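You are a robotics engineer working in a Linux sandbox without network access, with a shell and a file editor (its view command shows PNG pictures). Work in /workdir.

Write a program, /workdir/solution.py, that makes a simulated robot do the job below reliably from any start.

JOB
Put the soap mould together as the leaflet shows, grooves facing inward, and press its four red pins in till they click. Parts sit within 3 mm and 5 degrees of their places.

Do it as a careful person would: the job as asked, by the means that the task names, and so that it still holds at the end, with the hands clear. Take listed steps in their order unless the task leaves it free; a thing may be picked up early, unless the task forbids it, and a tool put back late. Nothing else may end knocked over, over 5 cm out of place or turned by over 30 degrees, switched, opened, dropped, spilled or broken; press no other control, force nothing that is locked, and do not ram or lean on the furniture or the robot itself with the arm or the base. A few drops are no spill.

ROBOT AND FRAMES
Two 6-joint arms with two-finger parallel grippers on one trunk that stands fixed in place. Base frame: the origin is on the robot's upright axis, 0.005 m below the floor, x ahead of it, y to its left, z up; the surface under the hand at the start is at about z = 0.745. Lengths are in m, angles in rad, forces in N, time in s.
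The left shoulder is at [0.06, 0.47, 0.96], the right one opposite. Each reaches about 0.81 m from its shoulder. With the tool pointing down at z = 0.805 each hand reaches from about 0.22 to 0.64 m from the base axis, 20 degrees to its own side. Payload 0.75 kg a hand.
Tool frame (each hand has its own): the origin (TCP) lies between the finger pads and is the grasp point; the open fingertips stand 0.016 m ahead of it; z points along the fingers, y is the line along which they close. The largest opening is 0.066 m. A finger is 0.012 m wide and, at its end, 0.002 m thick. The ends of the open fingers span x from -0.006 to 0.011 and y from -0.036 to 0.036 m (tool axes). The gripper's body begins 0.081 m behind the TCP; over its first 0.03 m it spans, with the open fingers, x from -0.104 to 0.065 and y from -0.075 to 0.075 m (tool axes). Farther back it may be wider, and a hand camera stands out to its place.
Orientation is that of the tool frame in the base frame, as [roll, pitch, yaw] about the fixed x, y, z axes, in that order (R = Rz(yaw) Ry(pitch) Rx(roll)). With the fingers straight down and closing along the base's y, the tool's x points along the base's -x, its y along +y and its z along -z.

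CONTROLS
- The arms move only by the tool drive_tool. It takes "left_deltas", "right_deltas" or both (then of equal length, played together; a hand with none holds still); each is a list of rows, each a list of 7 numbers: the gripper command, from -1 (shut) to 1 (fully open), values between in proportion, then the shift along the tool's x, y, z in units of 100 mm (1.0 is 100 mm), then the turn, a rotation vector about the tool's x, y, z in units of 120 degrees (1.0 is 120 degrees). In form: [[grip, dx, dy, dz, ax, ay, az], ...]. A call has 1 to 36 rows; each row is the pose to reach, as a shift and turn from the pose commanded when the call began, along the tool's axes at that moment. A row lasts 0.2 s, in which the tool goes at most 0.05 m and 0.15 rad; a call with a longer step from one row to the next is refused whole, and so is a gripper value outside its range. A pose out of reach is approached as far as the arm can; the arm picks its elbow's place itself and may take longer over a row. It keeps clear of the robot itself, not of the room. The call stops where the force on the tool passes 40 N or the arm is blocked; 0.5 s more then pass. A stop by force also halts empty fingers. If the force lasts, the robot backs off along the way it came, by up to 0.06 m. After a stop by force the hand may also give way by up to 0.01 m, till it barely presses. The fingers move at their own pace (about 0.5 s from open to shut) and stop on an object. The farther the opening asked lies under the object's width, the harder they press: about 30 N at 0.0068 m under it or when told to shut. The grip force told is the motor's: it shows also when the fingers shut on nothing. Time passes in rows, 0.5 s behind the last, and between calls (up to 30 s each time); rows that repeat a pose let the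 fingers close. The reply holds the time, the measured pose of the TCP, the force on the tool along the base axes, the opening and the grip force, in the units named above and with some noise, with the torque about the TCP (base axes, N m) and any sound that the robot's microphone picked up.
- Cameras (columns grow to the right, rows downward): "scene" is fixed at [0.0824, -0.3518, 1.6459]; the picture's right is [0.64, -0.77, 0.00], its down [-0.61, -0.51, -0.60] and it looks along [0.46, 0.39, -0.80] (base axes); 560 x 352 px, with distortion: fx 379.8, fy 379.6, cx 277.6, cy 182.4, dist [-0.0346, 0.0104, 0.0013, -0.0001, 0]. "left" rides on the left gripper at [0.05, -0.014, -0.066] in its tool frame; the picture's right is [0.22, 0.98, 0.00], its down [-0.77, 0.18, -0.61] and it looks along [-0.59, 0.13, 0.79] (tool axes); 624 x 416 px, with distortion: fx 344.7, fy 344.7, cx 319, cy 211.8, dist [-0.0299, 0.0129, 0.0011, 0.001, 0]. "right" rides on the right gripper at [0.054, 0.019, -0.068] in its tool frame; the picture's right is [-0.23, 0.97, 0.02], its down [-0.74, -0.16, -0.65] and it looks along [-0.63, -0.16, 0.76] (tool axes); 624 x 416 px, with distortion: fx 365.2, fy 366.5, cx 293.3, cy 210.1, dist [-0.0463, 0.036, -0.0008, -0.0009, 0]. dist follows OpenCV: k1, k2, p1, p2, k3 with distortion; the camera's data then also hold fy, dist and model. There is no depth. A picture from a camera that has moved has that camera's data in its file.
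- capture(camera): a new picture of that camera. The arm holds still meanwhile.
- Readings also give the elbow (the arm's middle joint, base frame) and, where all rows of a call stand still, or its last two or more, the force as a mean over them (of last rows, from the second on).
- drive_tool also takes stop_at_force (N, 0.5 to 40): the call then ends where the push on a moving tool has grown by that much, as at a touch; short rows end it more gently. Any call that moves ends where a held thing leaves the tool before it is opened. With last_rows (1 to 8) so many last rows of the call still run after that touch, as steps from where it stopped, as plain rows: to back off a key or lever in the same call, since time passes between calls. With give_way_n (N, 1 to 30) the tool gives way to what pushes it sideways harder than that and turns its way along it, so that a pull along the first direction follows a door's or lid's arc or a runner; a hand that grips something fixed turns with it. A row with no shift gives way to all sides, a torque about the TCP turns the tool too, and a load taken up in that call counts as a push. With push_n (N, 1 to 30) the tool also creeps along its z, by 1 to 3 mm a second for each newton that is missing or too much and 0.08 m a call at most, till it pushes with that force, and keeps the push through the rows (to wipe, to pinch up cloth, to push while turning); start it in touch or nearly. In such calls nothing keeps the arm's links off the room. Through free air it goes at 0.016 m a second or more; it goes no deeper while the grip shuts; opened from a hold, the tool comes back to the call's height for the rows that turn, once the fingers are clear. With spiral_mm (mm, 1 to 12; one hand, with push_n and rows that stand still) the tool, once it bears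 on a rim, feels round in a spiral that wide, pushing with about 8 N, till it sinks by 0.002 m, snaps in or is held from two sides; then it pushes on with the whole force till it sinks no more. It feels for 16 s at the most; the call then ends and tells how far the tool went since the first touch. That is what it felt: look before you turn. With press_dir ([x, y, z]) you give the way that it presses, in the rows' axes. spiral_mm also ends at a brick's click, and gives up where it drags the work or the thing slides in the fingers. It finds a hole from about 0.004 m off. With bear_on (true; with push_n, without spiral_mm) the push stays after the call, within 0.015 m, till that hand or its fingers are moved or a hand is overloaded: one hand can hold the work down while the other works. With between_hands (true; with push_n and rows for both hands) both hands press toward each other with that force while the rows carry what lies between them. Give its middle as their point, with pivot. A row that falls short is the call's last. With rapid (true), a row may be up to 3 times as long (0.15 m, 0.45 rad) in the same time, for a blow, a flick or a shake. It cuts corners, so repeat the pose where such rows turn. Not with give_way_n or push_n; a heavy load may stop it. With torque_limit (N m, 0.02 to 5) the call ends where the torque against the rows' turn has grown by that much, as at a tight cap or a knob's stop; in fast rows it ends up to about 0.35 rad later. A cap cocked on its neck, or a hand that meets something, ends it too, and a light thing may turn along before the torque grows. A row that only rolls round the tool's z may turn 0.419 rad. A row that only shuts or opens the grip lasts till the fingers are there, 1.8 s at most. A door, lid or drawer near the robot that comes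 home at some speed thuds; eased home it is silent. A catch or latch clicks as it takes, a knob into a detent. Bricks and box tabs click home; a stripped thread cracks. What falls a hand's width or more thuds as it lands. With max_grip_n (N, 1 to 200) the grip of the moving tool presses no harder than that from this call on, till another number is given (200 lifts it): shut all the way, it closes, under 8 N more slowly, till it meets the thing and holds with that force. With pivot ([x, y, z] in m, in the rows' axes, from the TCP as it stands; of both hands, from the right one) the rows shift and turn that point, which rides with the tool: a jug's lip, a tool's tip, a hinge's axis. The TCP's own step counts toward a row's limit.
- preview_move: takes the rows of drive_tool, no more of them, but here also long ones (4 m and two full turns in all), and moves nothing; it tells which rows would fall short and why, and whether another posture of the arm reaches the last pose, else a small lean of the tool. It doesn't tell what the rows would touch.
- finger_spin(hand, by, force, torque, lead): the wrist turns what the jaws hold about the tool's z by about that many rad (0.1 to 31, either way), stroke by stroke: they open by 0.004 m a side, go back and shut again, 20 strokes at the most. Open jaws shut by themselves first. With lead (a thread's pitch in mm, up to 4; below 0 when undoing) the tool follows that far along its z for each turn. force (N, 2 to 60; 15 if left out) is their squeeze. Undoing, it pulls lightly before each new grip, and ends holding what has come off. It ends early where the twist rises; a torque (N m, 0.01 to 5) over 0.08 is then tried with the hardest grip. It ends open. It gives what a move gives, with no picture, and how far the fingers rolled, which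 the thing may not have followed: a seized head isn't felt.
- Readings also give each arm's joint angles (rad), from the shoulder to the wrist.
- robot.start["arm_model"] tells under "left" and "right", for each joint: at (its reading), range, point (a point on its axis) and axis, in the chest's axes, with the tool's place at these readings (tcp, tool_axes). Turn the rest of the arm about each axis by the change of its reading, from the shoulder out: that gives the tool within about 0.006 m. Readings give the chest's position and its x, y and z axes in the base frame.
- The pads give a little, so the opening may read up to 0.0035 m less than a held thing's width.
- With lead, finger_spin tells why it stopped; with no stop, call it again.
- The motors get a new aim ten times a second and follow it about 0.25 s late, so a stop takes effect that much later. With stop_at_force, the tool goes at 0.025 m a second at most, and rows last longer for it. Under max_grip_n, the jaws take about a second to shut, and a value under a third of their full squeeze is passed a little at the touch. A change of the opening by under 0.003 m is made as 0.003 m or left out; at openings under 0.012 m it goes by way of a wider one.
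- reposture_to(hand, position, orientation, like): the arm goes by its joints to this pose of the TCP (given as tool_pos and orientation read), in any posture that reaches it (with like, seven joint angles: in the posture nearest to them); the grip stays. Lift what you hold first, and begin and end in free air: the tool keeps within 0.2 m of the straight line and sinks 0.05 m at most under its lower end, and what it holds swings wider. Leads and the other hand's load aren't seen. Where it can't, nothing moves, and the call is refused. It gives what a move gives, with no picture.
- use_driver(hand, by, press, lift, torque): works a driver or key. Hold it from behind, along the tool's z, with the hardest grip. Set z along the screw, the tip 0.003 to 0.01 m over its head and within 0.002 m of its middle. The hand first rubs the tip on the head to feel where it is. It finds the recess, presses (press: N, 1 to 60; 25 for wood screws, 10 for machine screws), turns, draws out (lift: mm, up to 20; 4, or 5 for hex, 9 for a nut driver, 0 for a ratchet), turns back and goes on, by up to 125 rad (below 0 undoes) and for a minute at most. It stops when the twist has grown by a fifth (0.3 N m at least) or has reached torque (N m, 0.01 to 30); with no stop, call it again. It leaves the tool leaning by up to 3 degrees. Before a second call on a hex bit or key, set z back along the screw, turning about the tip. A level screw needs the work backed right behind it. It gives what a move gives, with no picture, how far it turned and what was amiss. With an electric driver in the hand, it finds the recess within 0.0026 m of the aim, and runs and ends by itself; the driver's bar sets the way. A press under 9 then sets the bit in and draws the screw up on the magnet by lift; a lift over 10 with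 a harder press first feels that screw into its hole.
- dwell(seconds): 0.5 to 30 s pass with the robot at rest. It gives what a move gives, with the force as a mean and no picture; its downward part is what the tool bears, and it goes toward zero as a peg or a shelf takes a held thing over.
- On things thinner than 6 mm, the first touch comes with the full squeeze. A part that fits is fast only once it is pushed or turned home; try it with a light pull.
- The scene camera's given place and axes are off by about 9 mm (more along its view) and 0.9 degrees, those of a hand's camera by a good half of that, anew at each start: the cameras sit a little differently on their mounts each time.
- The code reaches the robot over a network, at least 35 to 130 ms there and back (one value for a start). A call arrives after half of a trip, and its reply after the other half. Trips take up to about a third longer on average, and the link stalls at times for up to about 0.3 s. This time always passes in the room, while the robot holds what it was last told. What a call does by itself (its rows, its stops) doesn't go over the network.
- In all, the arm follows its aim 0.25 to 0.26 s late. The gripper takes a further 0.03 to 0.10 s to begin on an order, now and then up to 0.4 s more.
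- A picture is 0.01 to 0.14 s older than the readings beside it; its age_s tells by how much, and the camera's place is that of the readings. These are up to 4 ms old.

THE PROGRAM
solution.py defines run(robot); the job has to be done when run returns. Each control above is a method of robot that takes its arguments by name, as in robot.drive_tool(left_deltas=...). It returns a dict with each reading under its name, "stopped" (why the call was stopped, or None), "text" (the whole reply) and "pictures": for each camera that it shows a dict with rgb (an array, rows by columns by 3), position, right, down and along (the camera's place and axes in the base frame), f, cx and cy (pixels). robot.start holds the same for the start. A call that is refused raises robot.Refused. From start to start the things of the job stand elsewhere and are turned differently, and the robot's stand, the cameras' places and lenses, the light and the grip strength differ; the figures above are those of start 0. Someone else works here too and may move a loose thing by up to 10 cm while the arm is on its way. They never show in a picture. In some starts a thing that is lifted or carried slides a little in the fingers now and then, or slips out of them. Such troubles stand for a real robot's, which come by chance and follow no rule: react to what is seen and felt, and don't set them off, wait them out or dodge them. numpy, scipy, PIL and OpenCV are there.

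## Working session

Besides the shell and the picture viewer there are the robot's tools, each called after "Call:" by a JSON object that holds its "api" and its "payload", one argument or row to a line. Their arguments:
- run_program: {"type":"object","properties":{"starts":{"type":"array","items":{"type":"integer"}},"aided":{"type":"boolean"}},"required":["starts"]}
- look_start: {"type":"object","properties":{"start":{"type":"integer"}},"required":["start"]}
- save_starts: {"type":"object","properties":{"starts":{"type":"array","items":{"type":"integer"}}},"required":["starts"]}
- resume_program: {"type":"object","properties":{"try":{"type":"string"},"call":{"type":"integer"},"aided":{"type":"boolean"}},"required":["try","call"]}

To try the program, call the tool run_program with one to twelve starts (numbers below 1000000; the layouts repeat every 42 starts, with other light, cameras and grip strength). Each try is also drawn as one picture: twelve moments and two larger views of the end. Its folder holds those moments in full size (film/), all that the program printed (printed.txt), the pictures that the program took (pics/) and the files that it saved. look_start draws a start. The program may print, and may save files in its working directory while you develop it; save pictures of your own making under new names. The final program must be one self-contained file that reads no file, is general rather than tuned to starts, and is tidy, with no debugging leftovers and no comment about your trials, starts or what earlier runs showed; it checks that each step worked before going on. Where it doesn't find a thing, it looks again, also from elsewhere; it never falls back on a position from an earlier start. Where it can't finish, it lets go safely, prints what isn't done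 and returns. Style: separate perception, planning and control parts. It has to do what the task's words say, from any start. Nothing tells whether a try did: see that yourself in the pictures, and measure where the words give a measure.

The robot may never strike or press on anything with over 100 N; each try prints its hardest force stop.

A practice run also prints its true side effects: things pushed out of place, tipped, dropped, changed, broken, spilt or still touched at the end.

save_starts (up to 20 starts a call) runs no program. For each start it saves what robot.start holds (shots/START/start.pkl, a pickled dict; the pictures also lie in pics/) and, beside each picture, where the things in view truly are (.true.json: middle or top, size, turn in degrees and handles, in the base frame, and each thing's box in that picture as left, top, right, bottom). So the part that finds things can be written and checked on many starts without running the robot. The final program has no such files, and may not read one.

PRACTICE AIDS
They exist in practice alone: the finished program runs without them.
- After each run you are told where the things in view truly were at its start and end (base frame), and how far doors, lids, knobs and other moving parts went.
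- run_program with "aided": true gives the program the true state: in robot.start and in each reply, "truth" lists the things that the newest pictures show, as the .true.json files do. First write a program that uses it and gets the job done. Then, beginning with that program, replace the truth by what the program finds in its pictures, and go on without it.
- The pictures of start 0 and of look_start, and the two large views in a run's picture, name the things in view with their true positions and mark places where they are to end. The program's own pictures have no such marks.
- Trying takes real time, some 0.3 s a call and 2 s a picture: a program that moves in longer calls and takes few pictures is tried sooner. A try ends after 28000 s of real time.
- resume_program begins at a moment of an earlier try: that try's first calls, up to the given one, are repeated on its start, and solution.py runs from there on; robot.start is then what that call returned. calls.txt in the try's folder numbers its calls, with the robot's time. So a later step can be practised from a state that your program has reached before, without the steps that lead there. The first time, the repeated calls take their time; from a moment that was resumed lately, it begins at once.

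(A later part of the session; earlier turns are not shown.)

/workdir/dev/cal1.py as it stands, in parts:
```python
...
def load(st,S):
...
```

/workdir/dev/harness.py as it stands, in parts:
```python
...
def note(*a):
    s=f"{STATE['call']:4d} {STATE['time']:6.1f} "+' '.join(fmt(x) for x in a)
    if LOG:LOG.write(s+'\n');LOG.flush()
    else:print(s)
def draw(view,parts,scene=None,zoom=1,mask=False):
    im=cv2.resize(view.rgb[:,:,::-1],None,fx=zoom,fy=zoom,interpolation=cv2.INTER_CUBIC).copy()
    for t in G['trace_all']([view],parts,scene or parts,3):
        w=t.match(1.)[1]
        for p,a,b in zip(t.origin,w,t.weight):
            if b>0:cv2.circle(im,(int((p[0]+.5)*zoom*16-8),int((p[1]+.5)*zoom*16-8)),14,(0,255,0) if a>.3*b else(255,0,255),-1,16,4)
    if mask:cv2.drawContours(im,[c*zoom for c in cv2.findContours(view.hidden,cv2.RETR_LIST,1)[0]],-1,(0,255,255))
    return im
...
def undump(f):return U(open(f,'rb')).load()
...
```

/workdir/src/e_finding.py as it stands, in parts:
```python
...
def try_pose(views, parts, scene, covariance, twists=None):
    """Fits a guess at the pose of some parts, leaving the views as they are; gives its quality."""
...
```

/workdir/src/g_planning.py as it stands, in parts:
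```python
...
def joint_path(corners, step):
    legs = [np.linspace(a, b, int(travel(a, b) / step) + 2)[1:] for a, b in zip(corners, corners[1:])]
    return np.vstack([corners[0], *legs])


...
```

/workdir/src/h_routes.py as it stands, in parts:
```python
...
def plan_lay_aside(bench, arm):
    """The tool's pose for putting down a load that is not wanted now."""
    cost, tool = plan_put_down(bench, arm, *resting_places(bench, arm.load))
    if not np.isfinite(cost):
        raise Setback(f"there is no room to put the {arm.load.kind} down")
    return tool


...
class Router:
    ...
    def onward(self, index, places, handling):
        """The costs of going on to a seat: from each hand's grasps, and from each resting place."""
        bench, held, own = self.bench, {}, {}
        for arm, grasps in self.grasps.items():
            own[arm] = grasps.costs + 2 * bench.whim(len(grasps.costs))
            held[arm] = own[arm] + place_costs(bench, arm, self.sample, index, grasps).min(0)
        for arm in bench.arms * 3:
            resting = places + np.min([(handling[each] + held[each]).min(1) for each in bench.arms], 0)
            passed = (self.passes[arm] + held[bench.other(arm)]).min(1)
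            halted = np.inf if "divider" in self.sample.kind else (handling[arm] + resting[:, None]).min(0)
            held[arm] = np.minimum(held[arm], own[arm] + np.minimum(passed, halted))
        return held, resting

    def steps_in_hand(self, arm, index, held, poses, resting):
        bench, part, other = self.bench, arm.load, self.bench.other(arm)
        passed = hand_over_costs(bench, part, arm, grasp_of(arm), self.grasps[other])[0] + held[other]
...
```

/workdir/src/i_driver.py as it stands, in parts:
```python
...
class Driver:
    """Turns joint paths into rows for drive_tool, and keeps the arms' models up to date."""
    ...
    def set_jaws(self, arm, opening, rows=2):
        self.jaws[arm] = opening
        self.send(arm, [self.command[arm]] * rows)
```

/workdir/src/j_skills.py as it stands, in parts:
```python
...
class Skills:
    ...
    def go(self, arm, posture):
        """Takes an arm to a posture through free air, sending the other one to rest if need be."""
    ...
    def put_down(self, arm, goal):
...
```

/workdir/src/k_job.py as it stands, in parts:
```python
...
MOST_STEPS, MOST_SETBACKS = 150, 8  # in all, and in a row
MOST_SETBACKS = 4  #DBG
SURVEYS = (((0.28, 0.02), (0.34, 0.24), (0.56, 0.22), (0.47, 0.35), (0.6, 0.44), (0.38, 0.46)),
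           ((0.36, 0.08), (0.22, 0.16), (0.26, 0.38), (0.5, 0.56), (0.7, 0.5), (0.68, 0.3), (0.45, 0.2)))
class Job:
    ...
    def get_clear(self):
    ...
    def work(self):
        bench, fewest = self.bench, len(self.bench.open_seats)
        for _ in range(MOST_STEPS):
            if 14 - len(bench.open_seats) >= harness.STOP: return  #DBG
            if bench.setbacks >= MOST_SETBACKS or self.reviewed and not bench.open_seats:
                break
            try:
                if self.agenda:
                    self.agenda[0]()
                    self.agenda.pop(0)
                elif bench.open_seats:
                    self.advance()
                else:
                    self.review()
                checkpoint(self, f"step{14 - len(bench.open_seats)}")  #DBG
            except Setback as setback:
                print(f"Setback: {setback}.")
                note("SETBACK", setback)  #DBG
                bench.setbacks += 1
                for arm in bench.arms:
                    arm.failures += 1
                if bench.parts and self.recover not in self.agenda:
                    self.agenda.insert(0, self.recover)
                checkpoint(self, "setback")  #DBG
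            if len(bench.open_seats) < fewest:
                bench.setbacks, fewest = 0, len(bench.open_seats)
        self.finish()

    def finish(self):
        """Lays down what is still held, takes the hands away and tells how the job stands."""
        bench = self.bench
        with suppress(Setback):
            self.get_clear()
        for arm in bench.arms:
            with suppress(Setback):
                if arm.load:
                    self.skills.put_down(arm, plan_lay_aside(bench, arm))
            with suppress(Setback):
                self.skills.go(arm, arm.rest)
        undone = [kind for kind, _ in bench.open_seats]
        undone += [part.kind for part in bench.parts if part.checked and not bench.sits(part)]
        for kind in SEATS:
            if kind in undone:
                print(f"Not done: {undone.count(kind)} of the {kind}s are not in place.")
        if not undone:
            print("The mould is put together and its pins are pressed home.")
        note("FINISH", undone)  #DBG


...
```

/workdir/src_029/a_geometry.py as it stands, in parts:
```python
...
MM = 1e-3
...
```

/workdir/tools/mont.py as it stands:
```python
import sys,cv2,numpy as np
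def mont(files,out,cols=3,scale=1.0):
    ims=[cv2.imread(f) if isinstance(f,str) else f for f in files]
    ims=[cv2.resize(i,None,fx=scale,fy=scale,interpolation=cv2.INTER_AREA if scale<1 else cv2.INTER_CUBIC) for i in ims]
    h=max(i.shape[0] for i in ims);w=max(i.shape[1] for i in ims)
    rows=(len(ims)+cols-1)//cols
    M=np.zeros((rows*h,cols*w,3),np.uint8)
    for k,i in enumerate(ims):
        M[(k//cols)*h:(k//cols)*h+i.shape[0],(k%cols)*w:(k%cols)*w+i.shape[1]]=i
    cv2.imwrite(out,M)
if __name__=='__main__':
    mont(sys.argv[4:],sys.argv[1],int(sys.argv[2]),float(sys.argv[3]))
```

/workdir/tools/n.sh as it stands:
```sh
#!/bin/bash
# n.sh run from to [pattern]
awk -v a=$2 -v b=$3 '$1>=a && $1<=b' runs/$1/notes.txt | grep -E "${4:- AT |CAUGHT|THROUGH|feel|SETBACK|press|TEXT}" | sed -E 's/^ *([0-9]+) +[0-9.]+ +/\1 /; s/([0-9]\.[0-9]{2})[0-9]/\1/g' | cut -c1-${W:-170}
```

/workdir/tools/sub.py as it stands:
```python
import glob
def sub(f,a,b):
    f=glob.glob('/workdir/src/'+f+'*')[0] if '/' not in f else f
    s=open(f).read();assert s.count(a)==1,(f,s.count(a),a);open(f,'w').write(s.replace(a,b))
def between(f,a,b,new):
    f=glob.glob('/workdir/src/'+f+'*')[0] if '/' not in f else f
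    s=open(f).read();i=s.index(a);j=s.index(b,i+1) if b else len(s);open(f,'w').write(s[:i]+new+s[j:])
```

```bash
cd /workdir && cat src/f_*.py; cat dev/t_cast.py
```

```text
# ==================================================================================================
# Perception: keeping track of the loose parts, the mould and the hands' loads
# ==================================================================================================

FAINT, POOR, GOOD = 0.24, 0.3, 0.45  # qualities of a fit


def hold_basis(tool, part):
    """Turns twists about the fingertips, along the tool's axes, into twists of a held part."""
    axes, lever = tool[:3, :3], part.pose[:3, 3] - apply(tool, [0, 0, 0.01])
    return np.block([[axes, np.cross(axes.T, lever).T], [np.zeros((3, 3)), axes]])


def hold_spread(tool, part, looseness=1.0):
    """How unsure a held part's pose is: mostly along the pads, and a little by the arm's readings."""
    basis = hold_basis(tool, part) * looseness * [0.003, 0.0005, 0.003, 0.02, 0.06, 0.012]
    return basis @ basis.T + spread(0.3 * MM, 0.0015)


def pad_twists(tool, part, along, deep, pitch):
    """Twists of a part between the pads: all combinations of some steps along x and z and round y."""
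    return grid(along, [0], deep, [0], pitch, [0]) @ hold_basis(tool, part).T


def slide_along(views, bench, part, covariance):
    """Moves a bar to where it fits best along its length, which its long edges alone don't tell."""
    pose, finds = part.pose, []
    twists = np.outer(span(0.009, 0.001), np.r_[pose[:3, 0], 0, 0, 0])
    for slide in span(0.045, 0.015):
        part.pose = pose @ shift(slide)
        finds.append((try_pose(views, [part], bench.parts, covariance, twists) - abs(slide), part.pose))
    part.pose = max(finds, key=lambda find: find[0])[1]
    note("  slide", np.array([q for q, _ in finds]) * 100, length(part.pose[:3, 3] - pose[:3, 3]) / MM)  #DBG


def find_load(views, bench, arm, carried=False):
    """Searches for how the load lies between the fingers, first where it was, then ever more widely."""
    part, tool = arm.load, arm.tool()

    def attempt(x, z, pitch):
        part.pose = tool @ shift(x, 0, z + 0.01) @ turn("y", pitch) @ shift(z=-0.01) @ arm.hold
        twists = pad_twists(tool, part, span(0.007, 0.001), span(0.007, 0.001), span(0.09, 0.01))
        return try_pose(views, [part], bench.parts, hold_spread(tool, part), twists), part.pose

    quality, pose = try_pose(views, [part], bench.parts, hold_spread(tool, part)), part.pose
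    first = quality  #DBG
    slips = grid(span(0.024 * carried, 0.012), span(0.012 * carried, 0.012), span(0.48, 0.16))
    for slip in slips[np.argsort(length(slips * [1, 1, 0.06]))]:
        if quality > GOOD and slip[:2 if part.kind == "pin" else 3].any():  # a pin's head fits at any slant
            continue
        found = attempt(*slip)
        if found[0] > (max(quality, POOR) + 0.06 if slip.any() else quality + 0.04):
            quality, pose = found
    note(" load", first, quality, offset(inverse(tool) @ pose @ inverse(arm.hold), np.eye(4)) * 1e3, arm.opening / MM)  #DBG
    if quality > POOR:
        part.pose = pose
        if carried and part.kind != "pin":
            slide_along(views, bench, part, hold_spread(tool, part))
        arm.hold = inverse(tool) @ part.pose
    part.pose = tool @ arm.hold
    return quality > POOR


def follow(views, bench, parts, reach=0.008):
    """Looks for some resting parts near where they were; leaves them there if the fit is poor."""
    before = parts[0].pose
    lean = slot_lean(parts[0]) * (len(parts) == 1)
    twists = sliding_twists(before, span(reach, reach / 6), span(reach, reach / 8), span(6 * reach, reach), lean)
    quality = try_pose(views, parts, bench.parts, part_spread(parts[0]), twists)
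    note("  follow", parts[0].kind, len(parts), quality, offset(parts[0].pose, before) * 1e3)  #DBG
    if quality < POOR:
        move_together(parts, before)
    return quality > POOR


def belied(views, bench, parts):
    """Whether some parts should show well in the views, but don't."""
    found, expected = Fit(trace_all(views, parts, bench.parts, 4), None).evidence(width=2.0)
    return expected > 40 and found < POOR * expected


def track_part(views, bench, part):
    """Fits a loose part and its neighbours anew; tells whether it is still about where it was."""
    others, before = [other for other in bench.loose if other is not part], part.middle
    for holder in others:
        if holder.kind == "holder" and part.gap_to(holder) < -0.002:
            follow(views, bench, [part] + [other for other in others if other.gap_to(holder) < -0.002])
    for other in others:
        if part.gap_to(other) < 0.04:
            follow(views, bench, [other], 0.003)
    found = follow(views, bench, [part])
    if found and part.kind != "pin":
        slide_along(views, bench, part, part_spread(part))
    keep("part", views, part, bench.parts)  #DBG
    return found and length(part.middle - before) < 0.02


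def find_seated(views, bench, part, least=FAINT):
    """Tells whether a part is at its seat, and finds how it lies there: maybe some way up, or askew."""
    if part.kind == "pin":
        ways = shift(z=np.arange(0, 0.05, 0.008))
    else:
        first, second = grid(*[[0] + [height * MM for height, _ in GATES[part.kind]]] * 2).T
        ways = shift(z=(first + second) / 2) @ turn("y", (first - second) / part.size[0])
    twists = grid(span(0.003, 0.001), span(0.003, 0.001), span(0.004, 0.001), [0], [0], [0])
    views, before, finds = closest_views(views, part, 4) or views, part.pose, []
    covariance = flat_spread(1 * MM, 0.01, 2 * MM, 0.015)
    for part.pose in (before, *bench.seat_pose(part.kind, part.seat) @ ways):
        finds.append((try_pose(views, [part], bench.parts, covariance, twists) - 0.04 * bool(finds), part.pose))
    quality, part.pose = max(finds, key=lambda find: find[0])
    note("  seated", part.kind, part.seat, np.array([q for q, _ in finds]) * 100)  #DBG
    if quality < least * (0.55 if part.kind == "long divider" else 1):  # white on white
        part.pose = before
        return False
    fit(views, bench.parts, [([part], covariance)], [other for other in bench.mould if other is not part])
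    return True


def review_mould(views, bench):
    """Checks the parts in the mould, and looks for any more in the seats whose turn it is."""
    for part in bench.mould[:0:-1]:
        if find_seated(views, bench, part):
            bench.judge(part)
        elif not part.checked or bench.is_free(part) and belied(views, bench, [part]):
            bench.parts.remove(part)
    for kind, index in bench.open_seats:
        part = Part(kind, bench.seat_pose(kind, index), bench.base.scale, index)
        vacant = all((other.kind, other.seat) != (kind, index) for other in bench.parts)
        if vacant and (kind, index) in bench.due_seats and find_seated(views, bench, part, POOR):
            doubles = [other for other in bench.parts if other.kind == kind and part.gap_to(other) < 0]
            if all(other in bench.loose for other in doubles):
                bench.parts = [other for other in bench.parts if other not in doubles] + [part]
                bench.judge(part)


def find_mould(views, bench):
    """Finds the mould anew, wherever it may have been moved; tells whether that worked."""
    mould, rough, finds = bench.mould, find_base(views, bench.table), []
    for pose in [bench.base.pose] + ([rough.pose] if rough else []):
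        move_together(mould, pose)
        twists = sliding_twists(pose, span(0.016, 0.002), span(0.016, 0.002), span(0.07, 0.01))
        finds.append((try_pose(views, mould, bench.parts, flat_spread(0.004, 0.02), twists), bench.base.pose))
    quality, pose = max(finds, key=lambda find: find[0])
    move_together(mould, pose)
    note("mould", quality, pose[:3, 3] / MM, yaw_of(pose) / DEG)  #DBG
    return quality > POOR


def catch_up(views, bench, wall):
    """Follows an unpinned wall if it fits clearly better a little way off; gives how unsure its pose is."""
    before, slide = wall.pose, np.r_[wall.pose[:3, 0], 0, 0, 0] * MM
    play = flat_spread(0.3 * MM, 0.003) + np.outer(slide, slide)
    twists = sliding_twists(before, span(0.004, 0.001), span(0.003, 0.0005), span(0.024, 0.004))
    staying, wall.pose = try_pose(views, [wall], bench.parts, play), before
    if try_pose(views, [wall], bench.parts, play, twists) < staying + 0.07:
        wall.pose = before
    if belied(views, bench, [wall]):
        follow(views, bench, [wall])
    return play


def track_mould(views, bench, arm=None):
    """Fits the mould as a whole, then part by part together with an arm's load."""
    mould, pinned = bench.mould, sum(part.kind == "pin" and part.checked for part in bench.mould) > 1
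    before = bench.base.pose  #DBG
    for part in mould[1:]:
        if pinned and part.checked:
            part.pose = bench.seat_pose(part.kind, part.seat)
    if belied(views, bench, mould) and not follow(views, bench, mould):
        raise Setback("the mould is not where it was")
    fit(views, bench.parts, [(mould, flat_spread(0.4 * MM, 0.002))])
    groups = [([arm.load], hold_spread(arm.tool(), arm.load, 0.3))] if arm else []
    for part in mould[1:]:
        if not part.checked:
            groups.append(([part], spread(0.001, 0.01)))
        elif pinned or part.kind == "pin":
            groups.append(([part], flat_spread(0.15 * MM, 0.0015)))
        else:
            groups.append(([part], catch_up(views, bench, part)))
    fit(views, bench.parts, groups, [bench.base])
    note("  mould", offset(bench.base.pose, before)[[0, 1, 5]] * 1e3, *[bench.misses(p)[:2, :2] / MM for p in mould if "wall" in p.kind])  #DBG
    if arm:
        arm.hold = inverse(arm.tool()) @ arm.load.pose
# t_cast.py gains run... : stock with synthetic casts
exec(open('/workdir/dev/load.py').read())
quiet()
for d in sys.argv[2:]:
    for spec in sys.argv[1].split('/'):
        rg,yb,sat=map(float,spec.split(','))
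        views,B=undump(sorted(glob.glob(d+'/k_*_stock.pkl'))[0])
        g=np.exp(np.linalg.solve(OPPONENT,[0,rg,yb])*1.1)
        for v in views:
            x=v.rgb.astype(float);m=x.mean(2,keepdims=True);x=m+(x-m)*sat
            v.rgb=np.uint8(np.clip(np.where(v.rgb.min(2,keepdims=True)>252,255,x*g),0,255))
        for a in B.arms:a.tint=find_tint([v for v in views if v.arm is a],B.base)
        B.outline=find_outline(views,B);t=time.time();find_stock(views,B)
        print(d[5:],spec,'tint',np.array([a.tint for a in B.arms]),'area %.3f'%cv2.contourArea(B.outline),'fence %.3f'%find_fence(B.outline)[1],len(B.parts),[k for k in (*SEATS,'block') if lacking(B,k)],'minq %.2f'%min(p.quality for p in B.parts),'%.0fs'%(time.time()-t),flush=True)
```

```bash
cd /workdir && export OPENBLAS_NUM_THREADS=1 && find runs -path 'runs/03[012]*' \( -name 'k_*watch.pkl' -o -name 'k_*part.pkl' \) -delete; find runs -path 'runs/02*' \( -name 'k_*watch.pkl' -o -name 'k_*part.pkl' -o -name 'ck_*step*' -o -name 'ck_*over*' \) -delete; df -h . | tail -1; (timeout 560 python dev/t_cast.py 0,0,1/0.08,0,0.85 runs/033_start85 runs/033_start99 runs/033_start84 > tmp/cast1.txt 2>&1 &) ; timeout 560 python dev/t_cast.py 0,0,1 runs/033_start87 runs/033_start88 runs/033_start89 runs/033_start91 runs/033_start93 runs/033_start95 runs/033_start97 runs/033_start98 runs/033_start101; cat tmp/cast1.txt
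```

```text
/dev/vda        252G   30G   52G  37% /
033_start87 0,0,1 tint [0.06 0.05] area 0.857 fence 0.731 18 [] minq 0.56 19s
033_start88 0,0,1 tint [ 0.09 -0.08] area 0.897 fence 0.637 18 [] minq 0.58 18s
033_start89 0,0,1 tint [0.07 0.01] area 0.902 fence 0.619 18 [] minq 0.57 17s
033_start91 0,0,1 tint [0.09 0.11] area 0.917 fence 0.640 18 [] minq 0.58 20s
033_start93 0,0,1 tint [-0.06 -0.14] area 0.885 fence 0.730 18 [] minq 0.59 19s
033_start95 0,0,1 tint [ 0.03 -0.01] area 0.924 fence 0.678 18 [] minq 0.54 21s
033_start97 0,0,1 tint [0.03 0.07] area 0.892 fence 0.669 18 [] minq 0.58 24s
033_start98 0,0,1 tint [-0.1   0.05] area 0.846 fence 0.617 18 [] minq 0.54 38s
033_start101 0,0,1 tint [0.12 0.08] area 0.947 fence 0.754 18 [] minq 0.57 16s
033_start85 0,0,1 tint [0.07 0.09] area 0.881 fence 0.630 18 [] minq 0.62 21s
033_start85 0.08,0,0.85 tint [0.18 0.2 ] area 0.882 fence 0.630 18 [] minq 0.43 40s
033_start99 0,0,1 tint [0.1  0.16] area 0.962 fence 0.720 18 [] minq 0.35 20s
033_start99 0.08,0,0.85 tint [0.2  0.26] area 0.963 fence 0.720 18 [] minq 0.33 22s
033_start84 0,0,1 tint [-0.13 -0.06] area 0.919 fence 0.635 18 [] minq 0.50 42s
033_start84 0.08,0,0.85 tint [0.01 0.06] area 0.917 fence 0.635 18 [] minq 0.48 38s
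```

```bash
cd /workdir && W=200 tools/n.sh 033_start84 985 1020 'follow|slide|SETBACK|ROUTE|STOCK|guesses' | head -40; W=200 tools/n.sh 033_start93 985 1020 'follow|slide|SETBACK|ROUTE|STOCK|guesses' | head -40
```

```text
995 ROUTE 6.7 short divider pick R x-28 z16 t-15u at [508.1 -337.4]
997 follow short divider 2 0.58 [0.0 -0.1 -0.0 -1.7 0.6 3.6]
997 follow holder 1 0.48 [0.1 0.0 -0.0 0.0 0.0 -1.3]
997 follow short divider 1 0.55 [0.0 -0.1 0.0 -3.7 0.6 0.7]
997 slide [54.2 56.3 54.7 56.1 47.3 39.3 33.5] 30.12
997 SETBACK the short divider is not where it was
993 ROUTE 2.0 long divider pick R x-56 z15 t-15d at [524.0 -284.5]
995 follow long divider 6 0.72 [-0.3 0.0 -0.0 -3.8 8.4 -0.4]
995 follow short divider 1 0.63 [-0.2 -0.2 -0.0 -3.1 0.3 -0.1]
995 follow holder 1 0.45 [-0.1 -0.2 0.0 0.1 0.0 -1.3]
995 follow long divider 1 0.68 [0.2 0.1 0.0 1.0 0.6 0.1]
995 slide [63.1 68.4 67.9 68.3 68.1 66.0 64.0] 30.00
995 SETBACK the long divider is not where it was
```

```bash
cd /workdir && export OPENBLAS_NUM_THREADS=1 && cat dev/show.py; python - <<'EOF'
exec(open('/workdir/dev/load.py').read())
ims=[]
for f in ('runs/033_start84/k_0997_part.pkl','runs/033_start93/k_0995_part.pkl'):
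    views,part,parts=undump(f)
    ims.append(draw(views[0],[part],parts,1,True))
mont(ims,'tmp/a.png',2,1)
EOF
```

```text
"""show.py run call... [raw] : draws kept views"""
from load import *
d=sys.argv[1];ims=[]
zoom=int(os.environ.get('Z',1))
for c in sys.argv[2:]:
    if not c.isdigit():continue
    f=glob.glob(f'{d}/k_{int(c):04d}_*')[0];views,part,parts=undump(f)[:3]
    for v in views:
        im=draw(v,[] if 'raw' in sys.argv else parts if 'all' in sys.argv else [part],parts,zoom)
        if zoom>1:
            u,w=(v.project(part.middle)[0]*zoom).astype(int);u=np.clip(u-312,0,im.shape[1]-624);w=np.clip(w-208,0,im.shape[0]-416);im=im[w:w+416,u:u+624]
        ims.append(im)
mont(ims,'/workdir/tmp/a.png',2,1.0)
```

View /workdir/tmp/a.png

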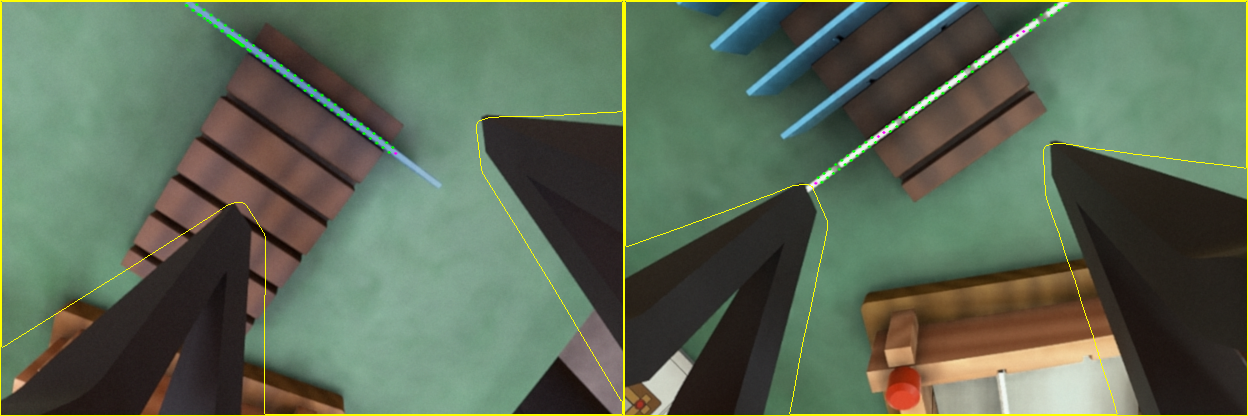

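```bash
cd /workdir && python - <<'EOF'
import glob,re,numpy as np
for f in sorted(glob.glob('runs/0[23]*/notes.txt')):
    L=open(f).read().split('\n')
    for i,l in enumerate(L):
        m=re.search(r'slide \[(.*)\] ([0-9.]+)',l)
        if m and float(m[2])>8:
            q=np.array(m[1].split(),float)
            print(f.split('/')[1],l.split()[0],' '.join(L[i-1].split()[2:5]),q,'margin %.1f'%(q.max()-q[3]),m[2])
EOF
```

```text
024_start2 781 follow short divider [44.5 51.7 47.2 47.  43.8 40.8 32.9] margin 4.7 34.027
026_start13 1020 follow short divider [50.8 52.  56.6 56.4 48.  44.4 37.7] margin 0.2 10.073
029_start6 346 follow block 1 [22.7 26.9 34.1 39.4 41.3 38.9 31.5] margin 1.9 13.492
032_start43 82 follow short divider [27.1 32.9 38.  39.6 40.2 35.1 34.6] margin 0.6 14.571
032_start43 84 follow short divider [35.1 39.9 49.3 45.5 41.  39.7 35.1] margin 3.8 14.431
033_start84 997 follow short divider [54.2 56.3 54.7 56.1 47.3 39.3 33.5] margin 0.2 30.125
033_start89 781 follow long divider [60.7 62.4 66.  65.5 64.  64.1 62.9] margin 0.5 14.428
033_start93 995 follow long divider [63.1 68.4 67.9 68.3 68.1 66.  64. ] margin 0.1 30.006
033_start97 598 follow long divider [63.  64.1 64.5 71.4 71.6 65.7 64.5] margin 0.2 15.036
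033_start97 600 follow long divider [61.3 62.8 72.6 64.1 58.4 59.6 54.8] margin 8.5 17.294
```

```bash
cd /workdir && python - <<'EOF'
import glob,re
for f in sorted(glob.glob('runs/0*/notes.txt')):
    L=open(f).read().split('\n');route=''
    for i,l in enumerate(L):
        if 'ROUTE' in l:route=l
        if 'left the tool' in l:
            print(f.split('/')[1],l.split()[0],re.search(r'row \d+',l)[0],'|',' '.join(route.split())[:70],'|',' '.join(L[i-1].split())[:40])
EOF
```

```text
014_start10 119 row 6 | 110 163.8 ROUTE 0.0 long wall>1 L x0 z21 t-0d | 118 175.9 grip 14.900 15.452 33.100
024_start13 1174 row 6 | 1163 1093.7 ROUTE 6.1 pin pick L h23 a100d at [311.3 -34.7] | 1173 1113.7 grip 6.800 7.357 27.500
024_start13 1384 row 6 | 1376 1367.8 ROUTE 1.0 long divider pick R x28 z17 t15u at [459.0 -264. | 1383 1380.3 grip 2.200 3.109 28.200
024_start9 90 row 6 | 79 129.4 ROUTE 7.4 long wall pick L x0 z20 t15u at [489.1 235.6] | 89 174.2 grip 14.300 14.947 31.000
026_start14 181 row 7 | 171 247.6 ROUTE 0.0 short wall pick L x0 z21 t-0d at [476.8 521.7] | 180 266.9 grip 14.800 15.498 30.200
026_start9 314 row 6 | 306 422.0 ROUTE 0.4 short wall pick L x14 z20 t15u at [420.6 310.8] | 313 436.4 grip 14.000 14.957 31.100
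029_start10 93 row 4 | 88 166.5 ROUTE 0.0 long wall fit L 0 | 92 176.2 CHECKPOINT over
029_start10 237 row 7 | 227 386.4 ROUTE 0.1 short wall pick L x-14 z21 t-0u at [350.3 466.6] | 236 409.3 grip 14.600 15.467 33.400
029_start18 91 row 7 | 80 134.1 ROUTE 4.9 long wall pick L x28 z22 t27u at [504.8 441.3] | 90 179.4 grip 15.100 15.710 25.600
030_start18 91 row 6 | 80 135.5 ROUTE 4.9 long wall pick L x28 z22 t27u at [504.9 441.0] | 90 180.8 grip 15.000 15.723 25.900
030_start7 138 row 1 | 131 209.5 ROUTE 0.0 long wall fit L 1 | 136 223.4 CHECKPOINT over
031_start45 113 row 7 | 103 176.0 ROUTE 8.4 long wall pick L x0 z21 t15u at [521.8 272.3] | 112 218.5 grip 14.600 15.502 33.100
033_start101 779 row 11 | 777 1071.0 ROUTE 0.1 short divider fit R 2 | 777 1071.0 ROUTE 0.1 short divider fit R
033_start91 88 row 6 | 79 126.0 ROUTE 3.3 long wall pick L x28 z22 t27u at [481.1 361.3] | 87 168.9 grip 15.100 15.707 30.700
033_start98 89 row 7 | 79 123.1 ROUTE 5.4 long wall pick L x28 z21 t15u at [525.5 352.4] | 88 166.1 grip 14.800 15.517 28.700
```

```bash
cd /workdir && export OPENBLAS_NUM_THREADS=1 && cat > tmp/e.py <<'EOF'
exec(open('tools/sub.py').read())
sub('f_','''        finds.append((try_pose(views, [part], bench.parts, covariance, twists) - abs(slide), part.pose))
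''','''        quality = try_pose(views, [part], bench.parts, covariance, twists)
        finds.append((quality - abs(slide) - 0.04 * bool(slide), part.pose))
''')
sub('k_','''            except Setback as setback:
''','''            except MISHAPS as setback:
                if not isinstance(setback, Setback): note("CRASH", harness.traceback.format_exc())  #DBG
''')
sub('k_','''SURVEYS = (''','''MISHAPS = Setback, ValueError, LookupError, cv2.error  # the latter from a fit with nothing to go on
SURVEYS = (''')
sub('k_','''        with suppress(Setback):
            self.get_clear()
        for arm in bench.arms:
            with suppress(Setback):
                if arm.load:
                    self.skills.put_down(arm, plan_lay_aside(bench, arm))
            with suppress(Setback):
                self.skills.go(arm, arm.rest)
''','''        for arm in bench.arms * 3:
            with suppress(*MISHAPS):
                self.get_clear()
                if arm.load:
                    self.skills.put_down(arm, plan_lay_aside(bench, arm))
        for arm in bench.arms:
            with suppress(*MISHAPS):
                self.skills.go(arm, arm.rest)
''')
sub('k_','MOST_SETBACKS = 4  #DBG','MOST_SETBACKS = 6  #DBG')
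EOF
python tmp/e.py
cat > dev/act_inject.py <<'EOF'
# dev only: lets chosen parts fall by opening the jaws, to exercise the recovery
def act(job):
    bench,skills,driver=job.bench,job.skills,job.driver
    rng=np.random.default_rng(int(abs(bench.arms[0].picture['f'])*1e3))
    plan={rng.choice(['long wall','short wall']):int(rng.integers(2)),rng.choice(['long divider','short divider']):int(rng.integers(2))}
    if rng.random()<.6:plan['pin']=int(rng.integers(4))
    note('TEXT inject plan',plan)
    state={'transit':False}
    def drop(arm):
        part=arm.load;note('TEXT INJECT',part.kind,part.middle/MM)
        arm.load=None;driver.set_jaws(arm,arm.opening+.016,rows=2);arm.load=part;driver.set_jaws(arm,0,rows=4)
    pick,transit=Skills.pick,Driver.transit
    def new_pick(self,arm,part,grasp):
        pick(self,arm,part,grasp)
        if plan.get(part.kind)==sum(p.kind==part.kind for p in bench.mould):
            del plan[part.kind]
            if rng.random()<.55:drop(arm)
            else:state['transit']=True
    def new_transit(self,arm,way):
        if state['transit'] and arm.load:
            state['transit']=False
            path=joint_path(way,.02);n=max(2,int(len(path)*min(rng.uniform(.2,1.4),1)))
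            transit(self,arm,path[:n]);drop(arm)
        transit(self,arm,way)
    Skills.pick,Driver.transit=new_pick,new_transit
    job.work()
EOF
python tools/build.py action=dev/act_inject.py
```

```text
{'action': '/workdir/dev/act_inject.py'}
3106 lines
```

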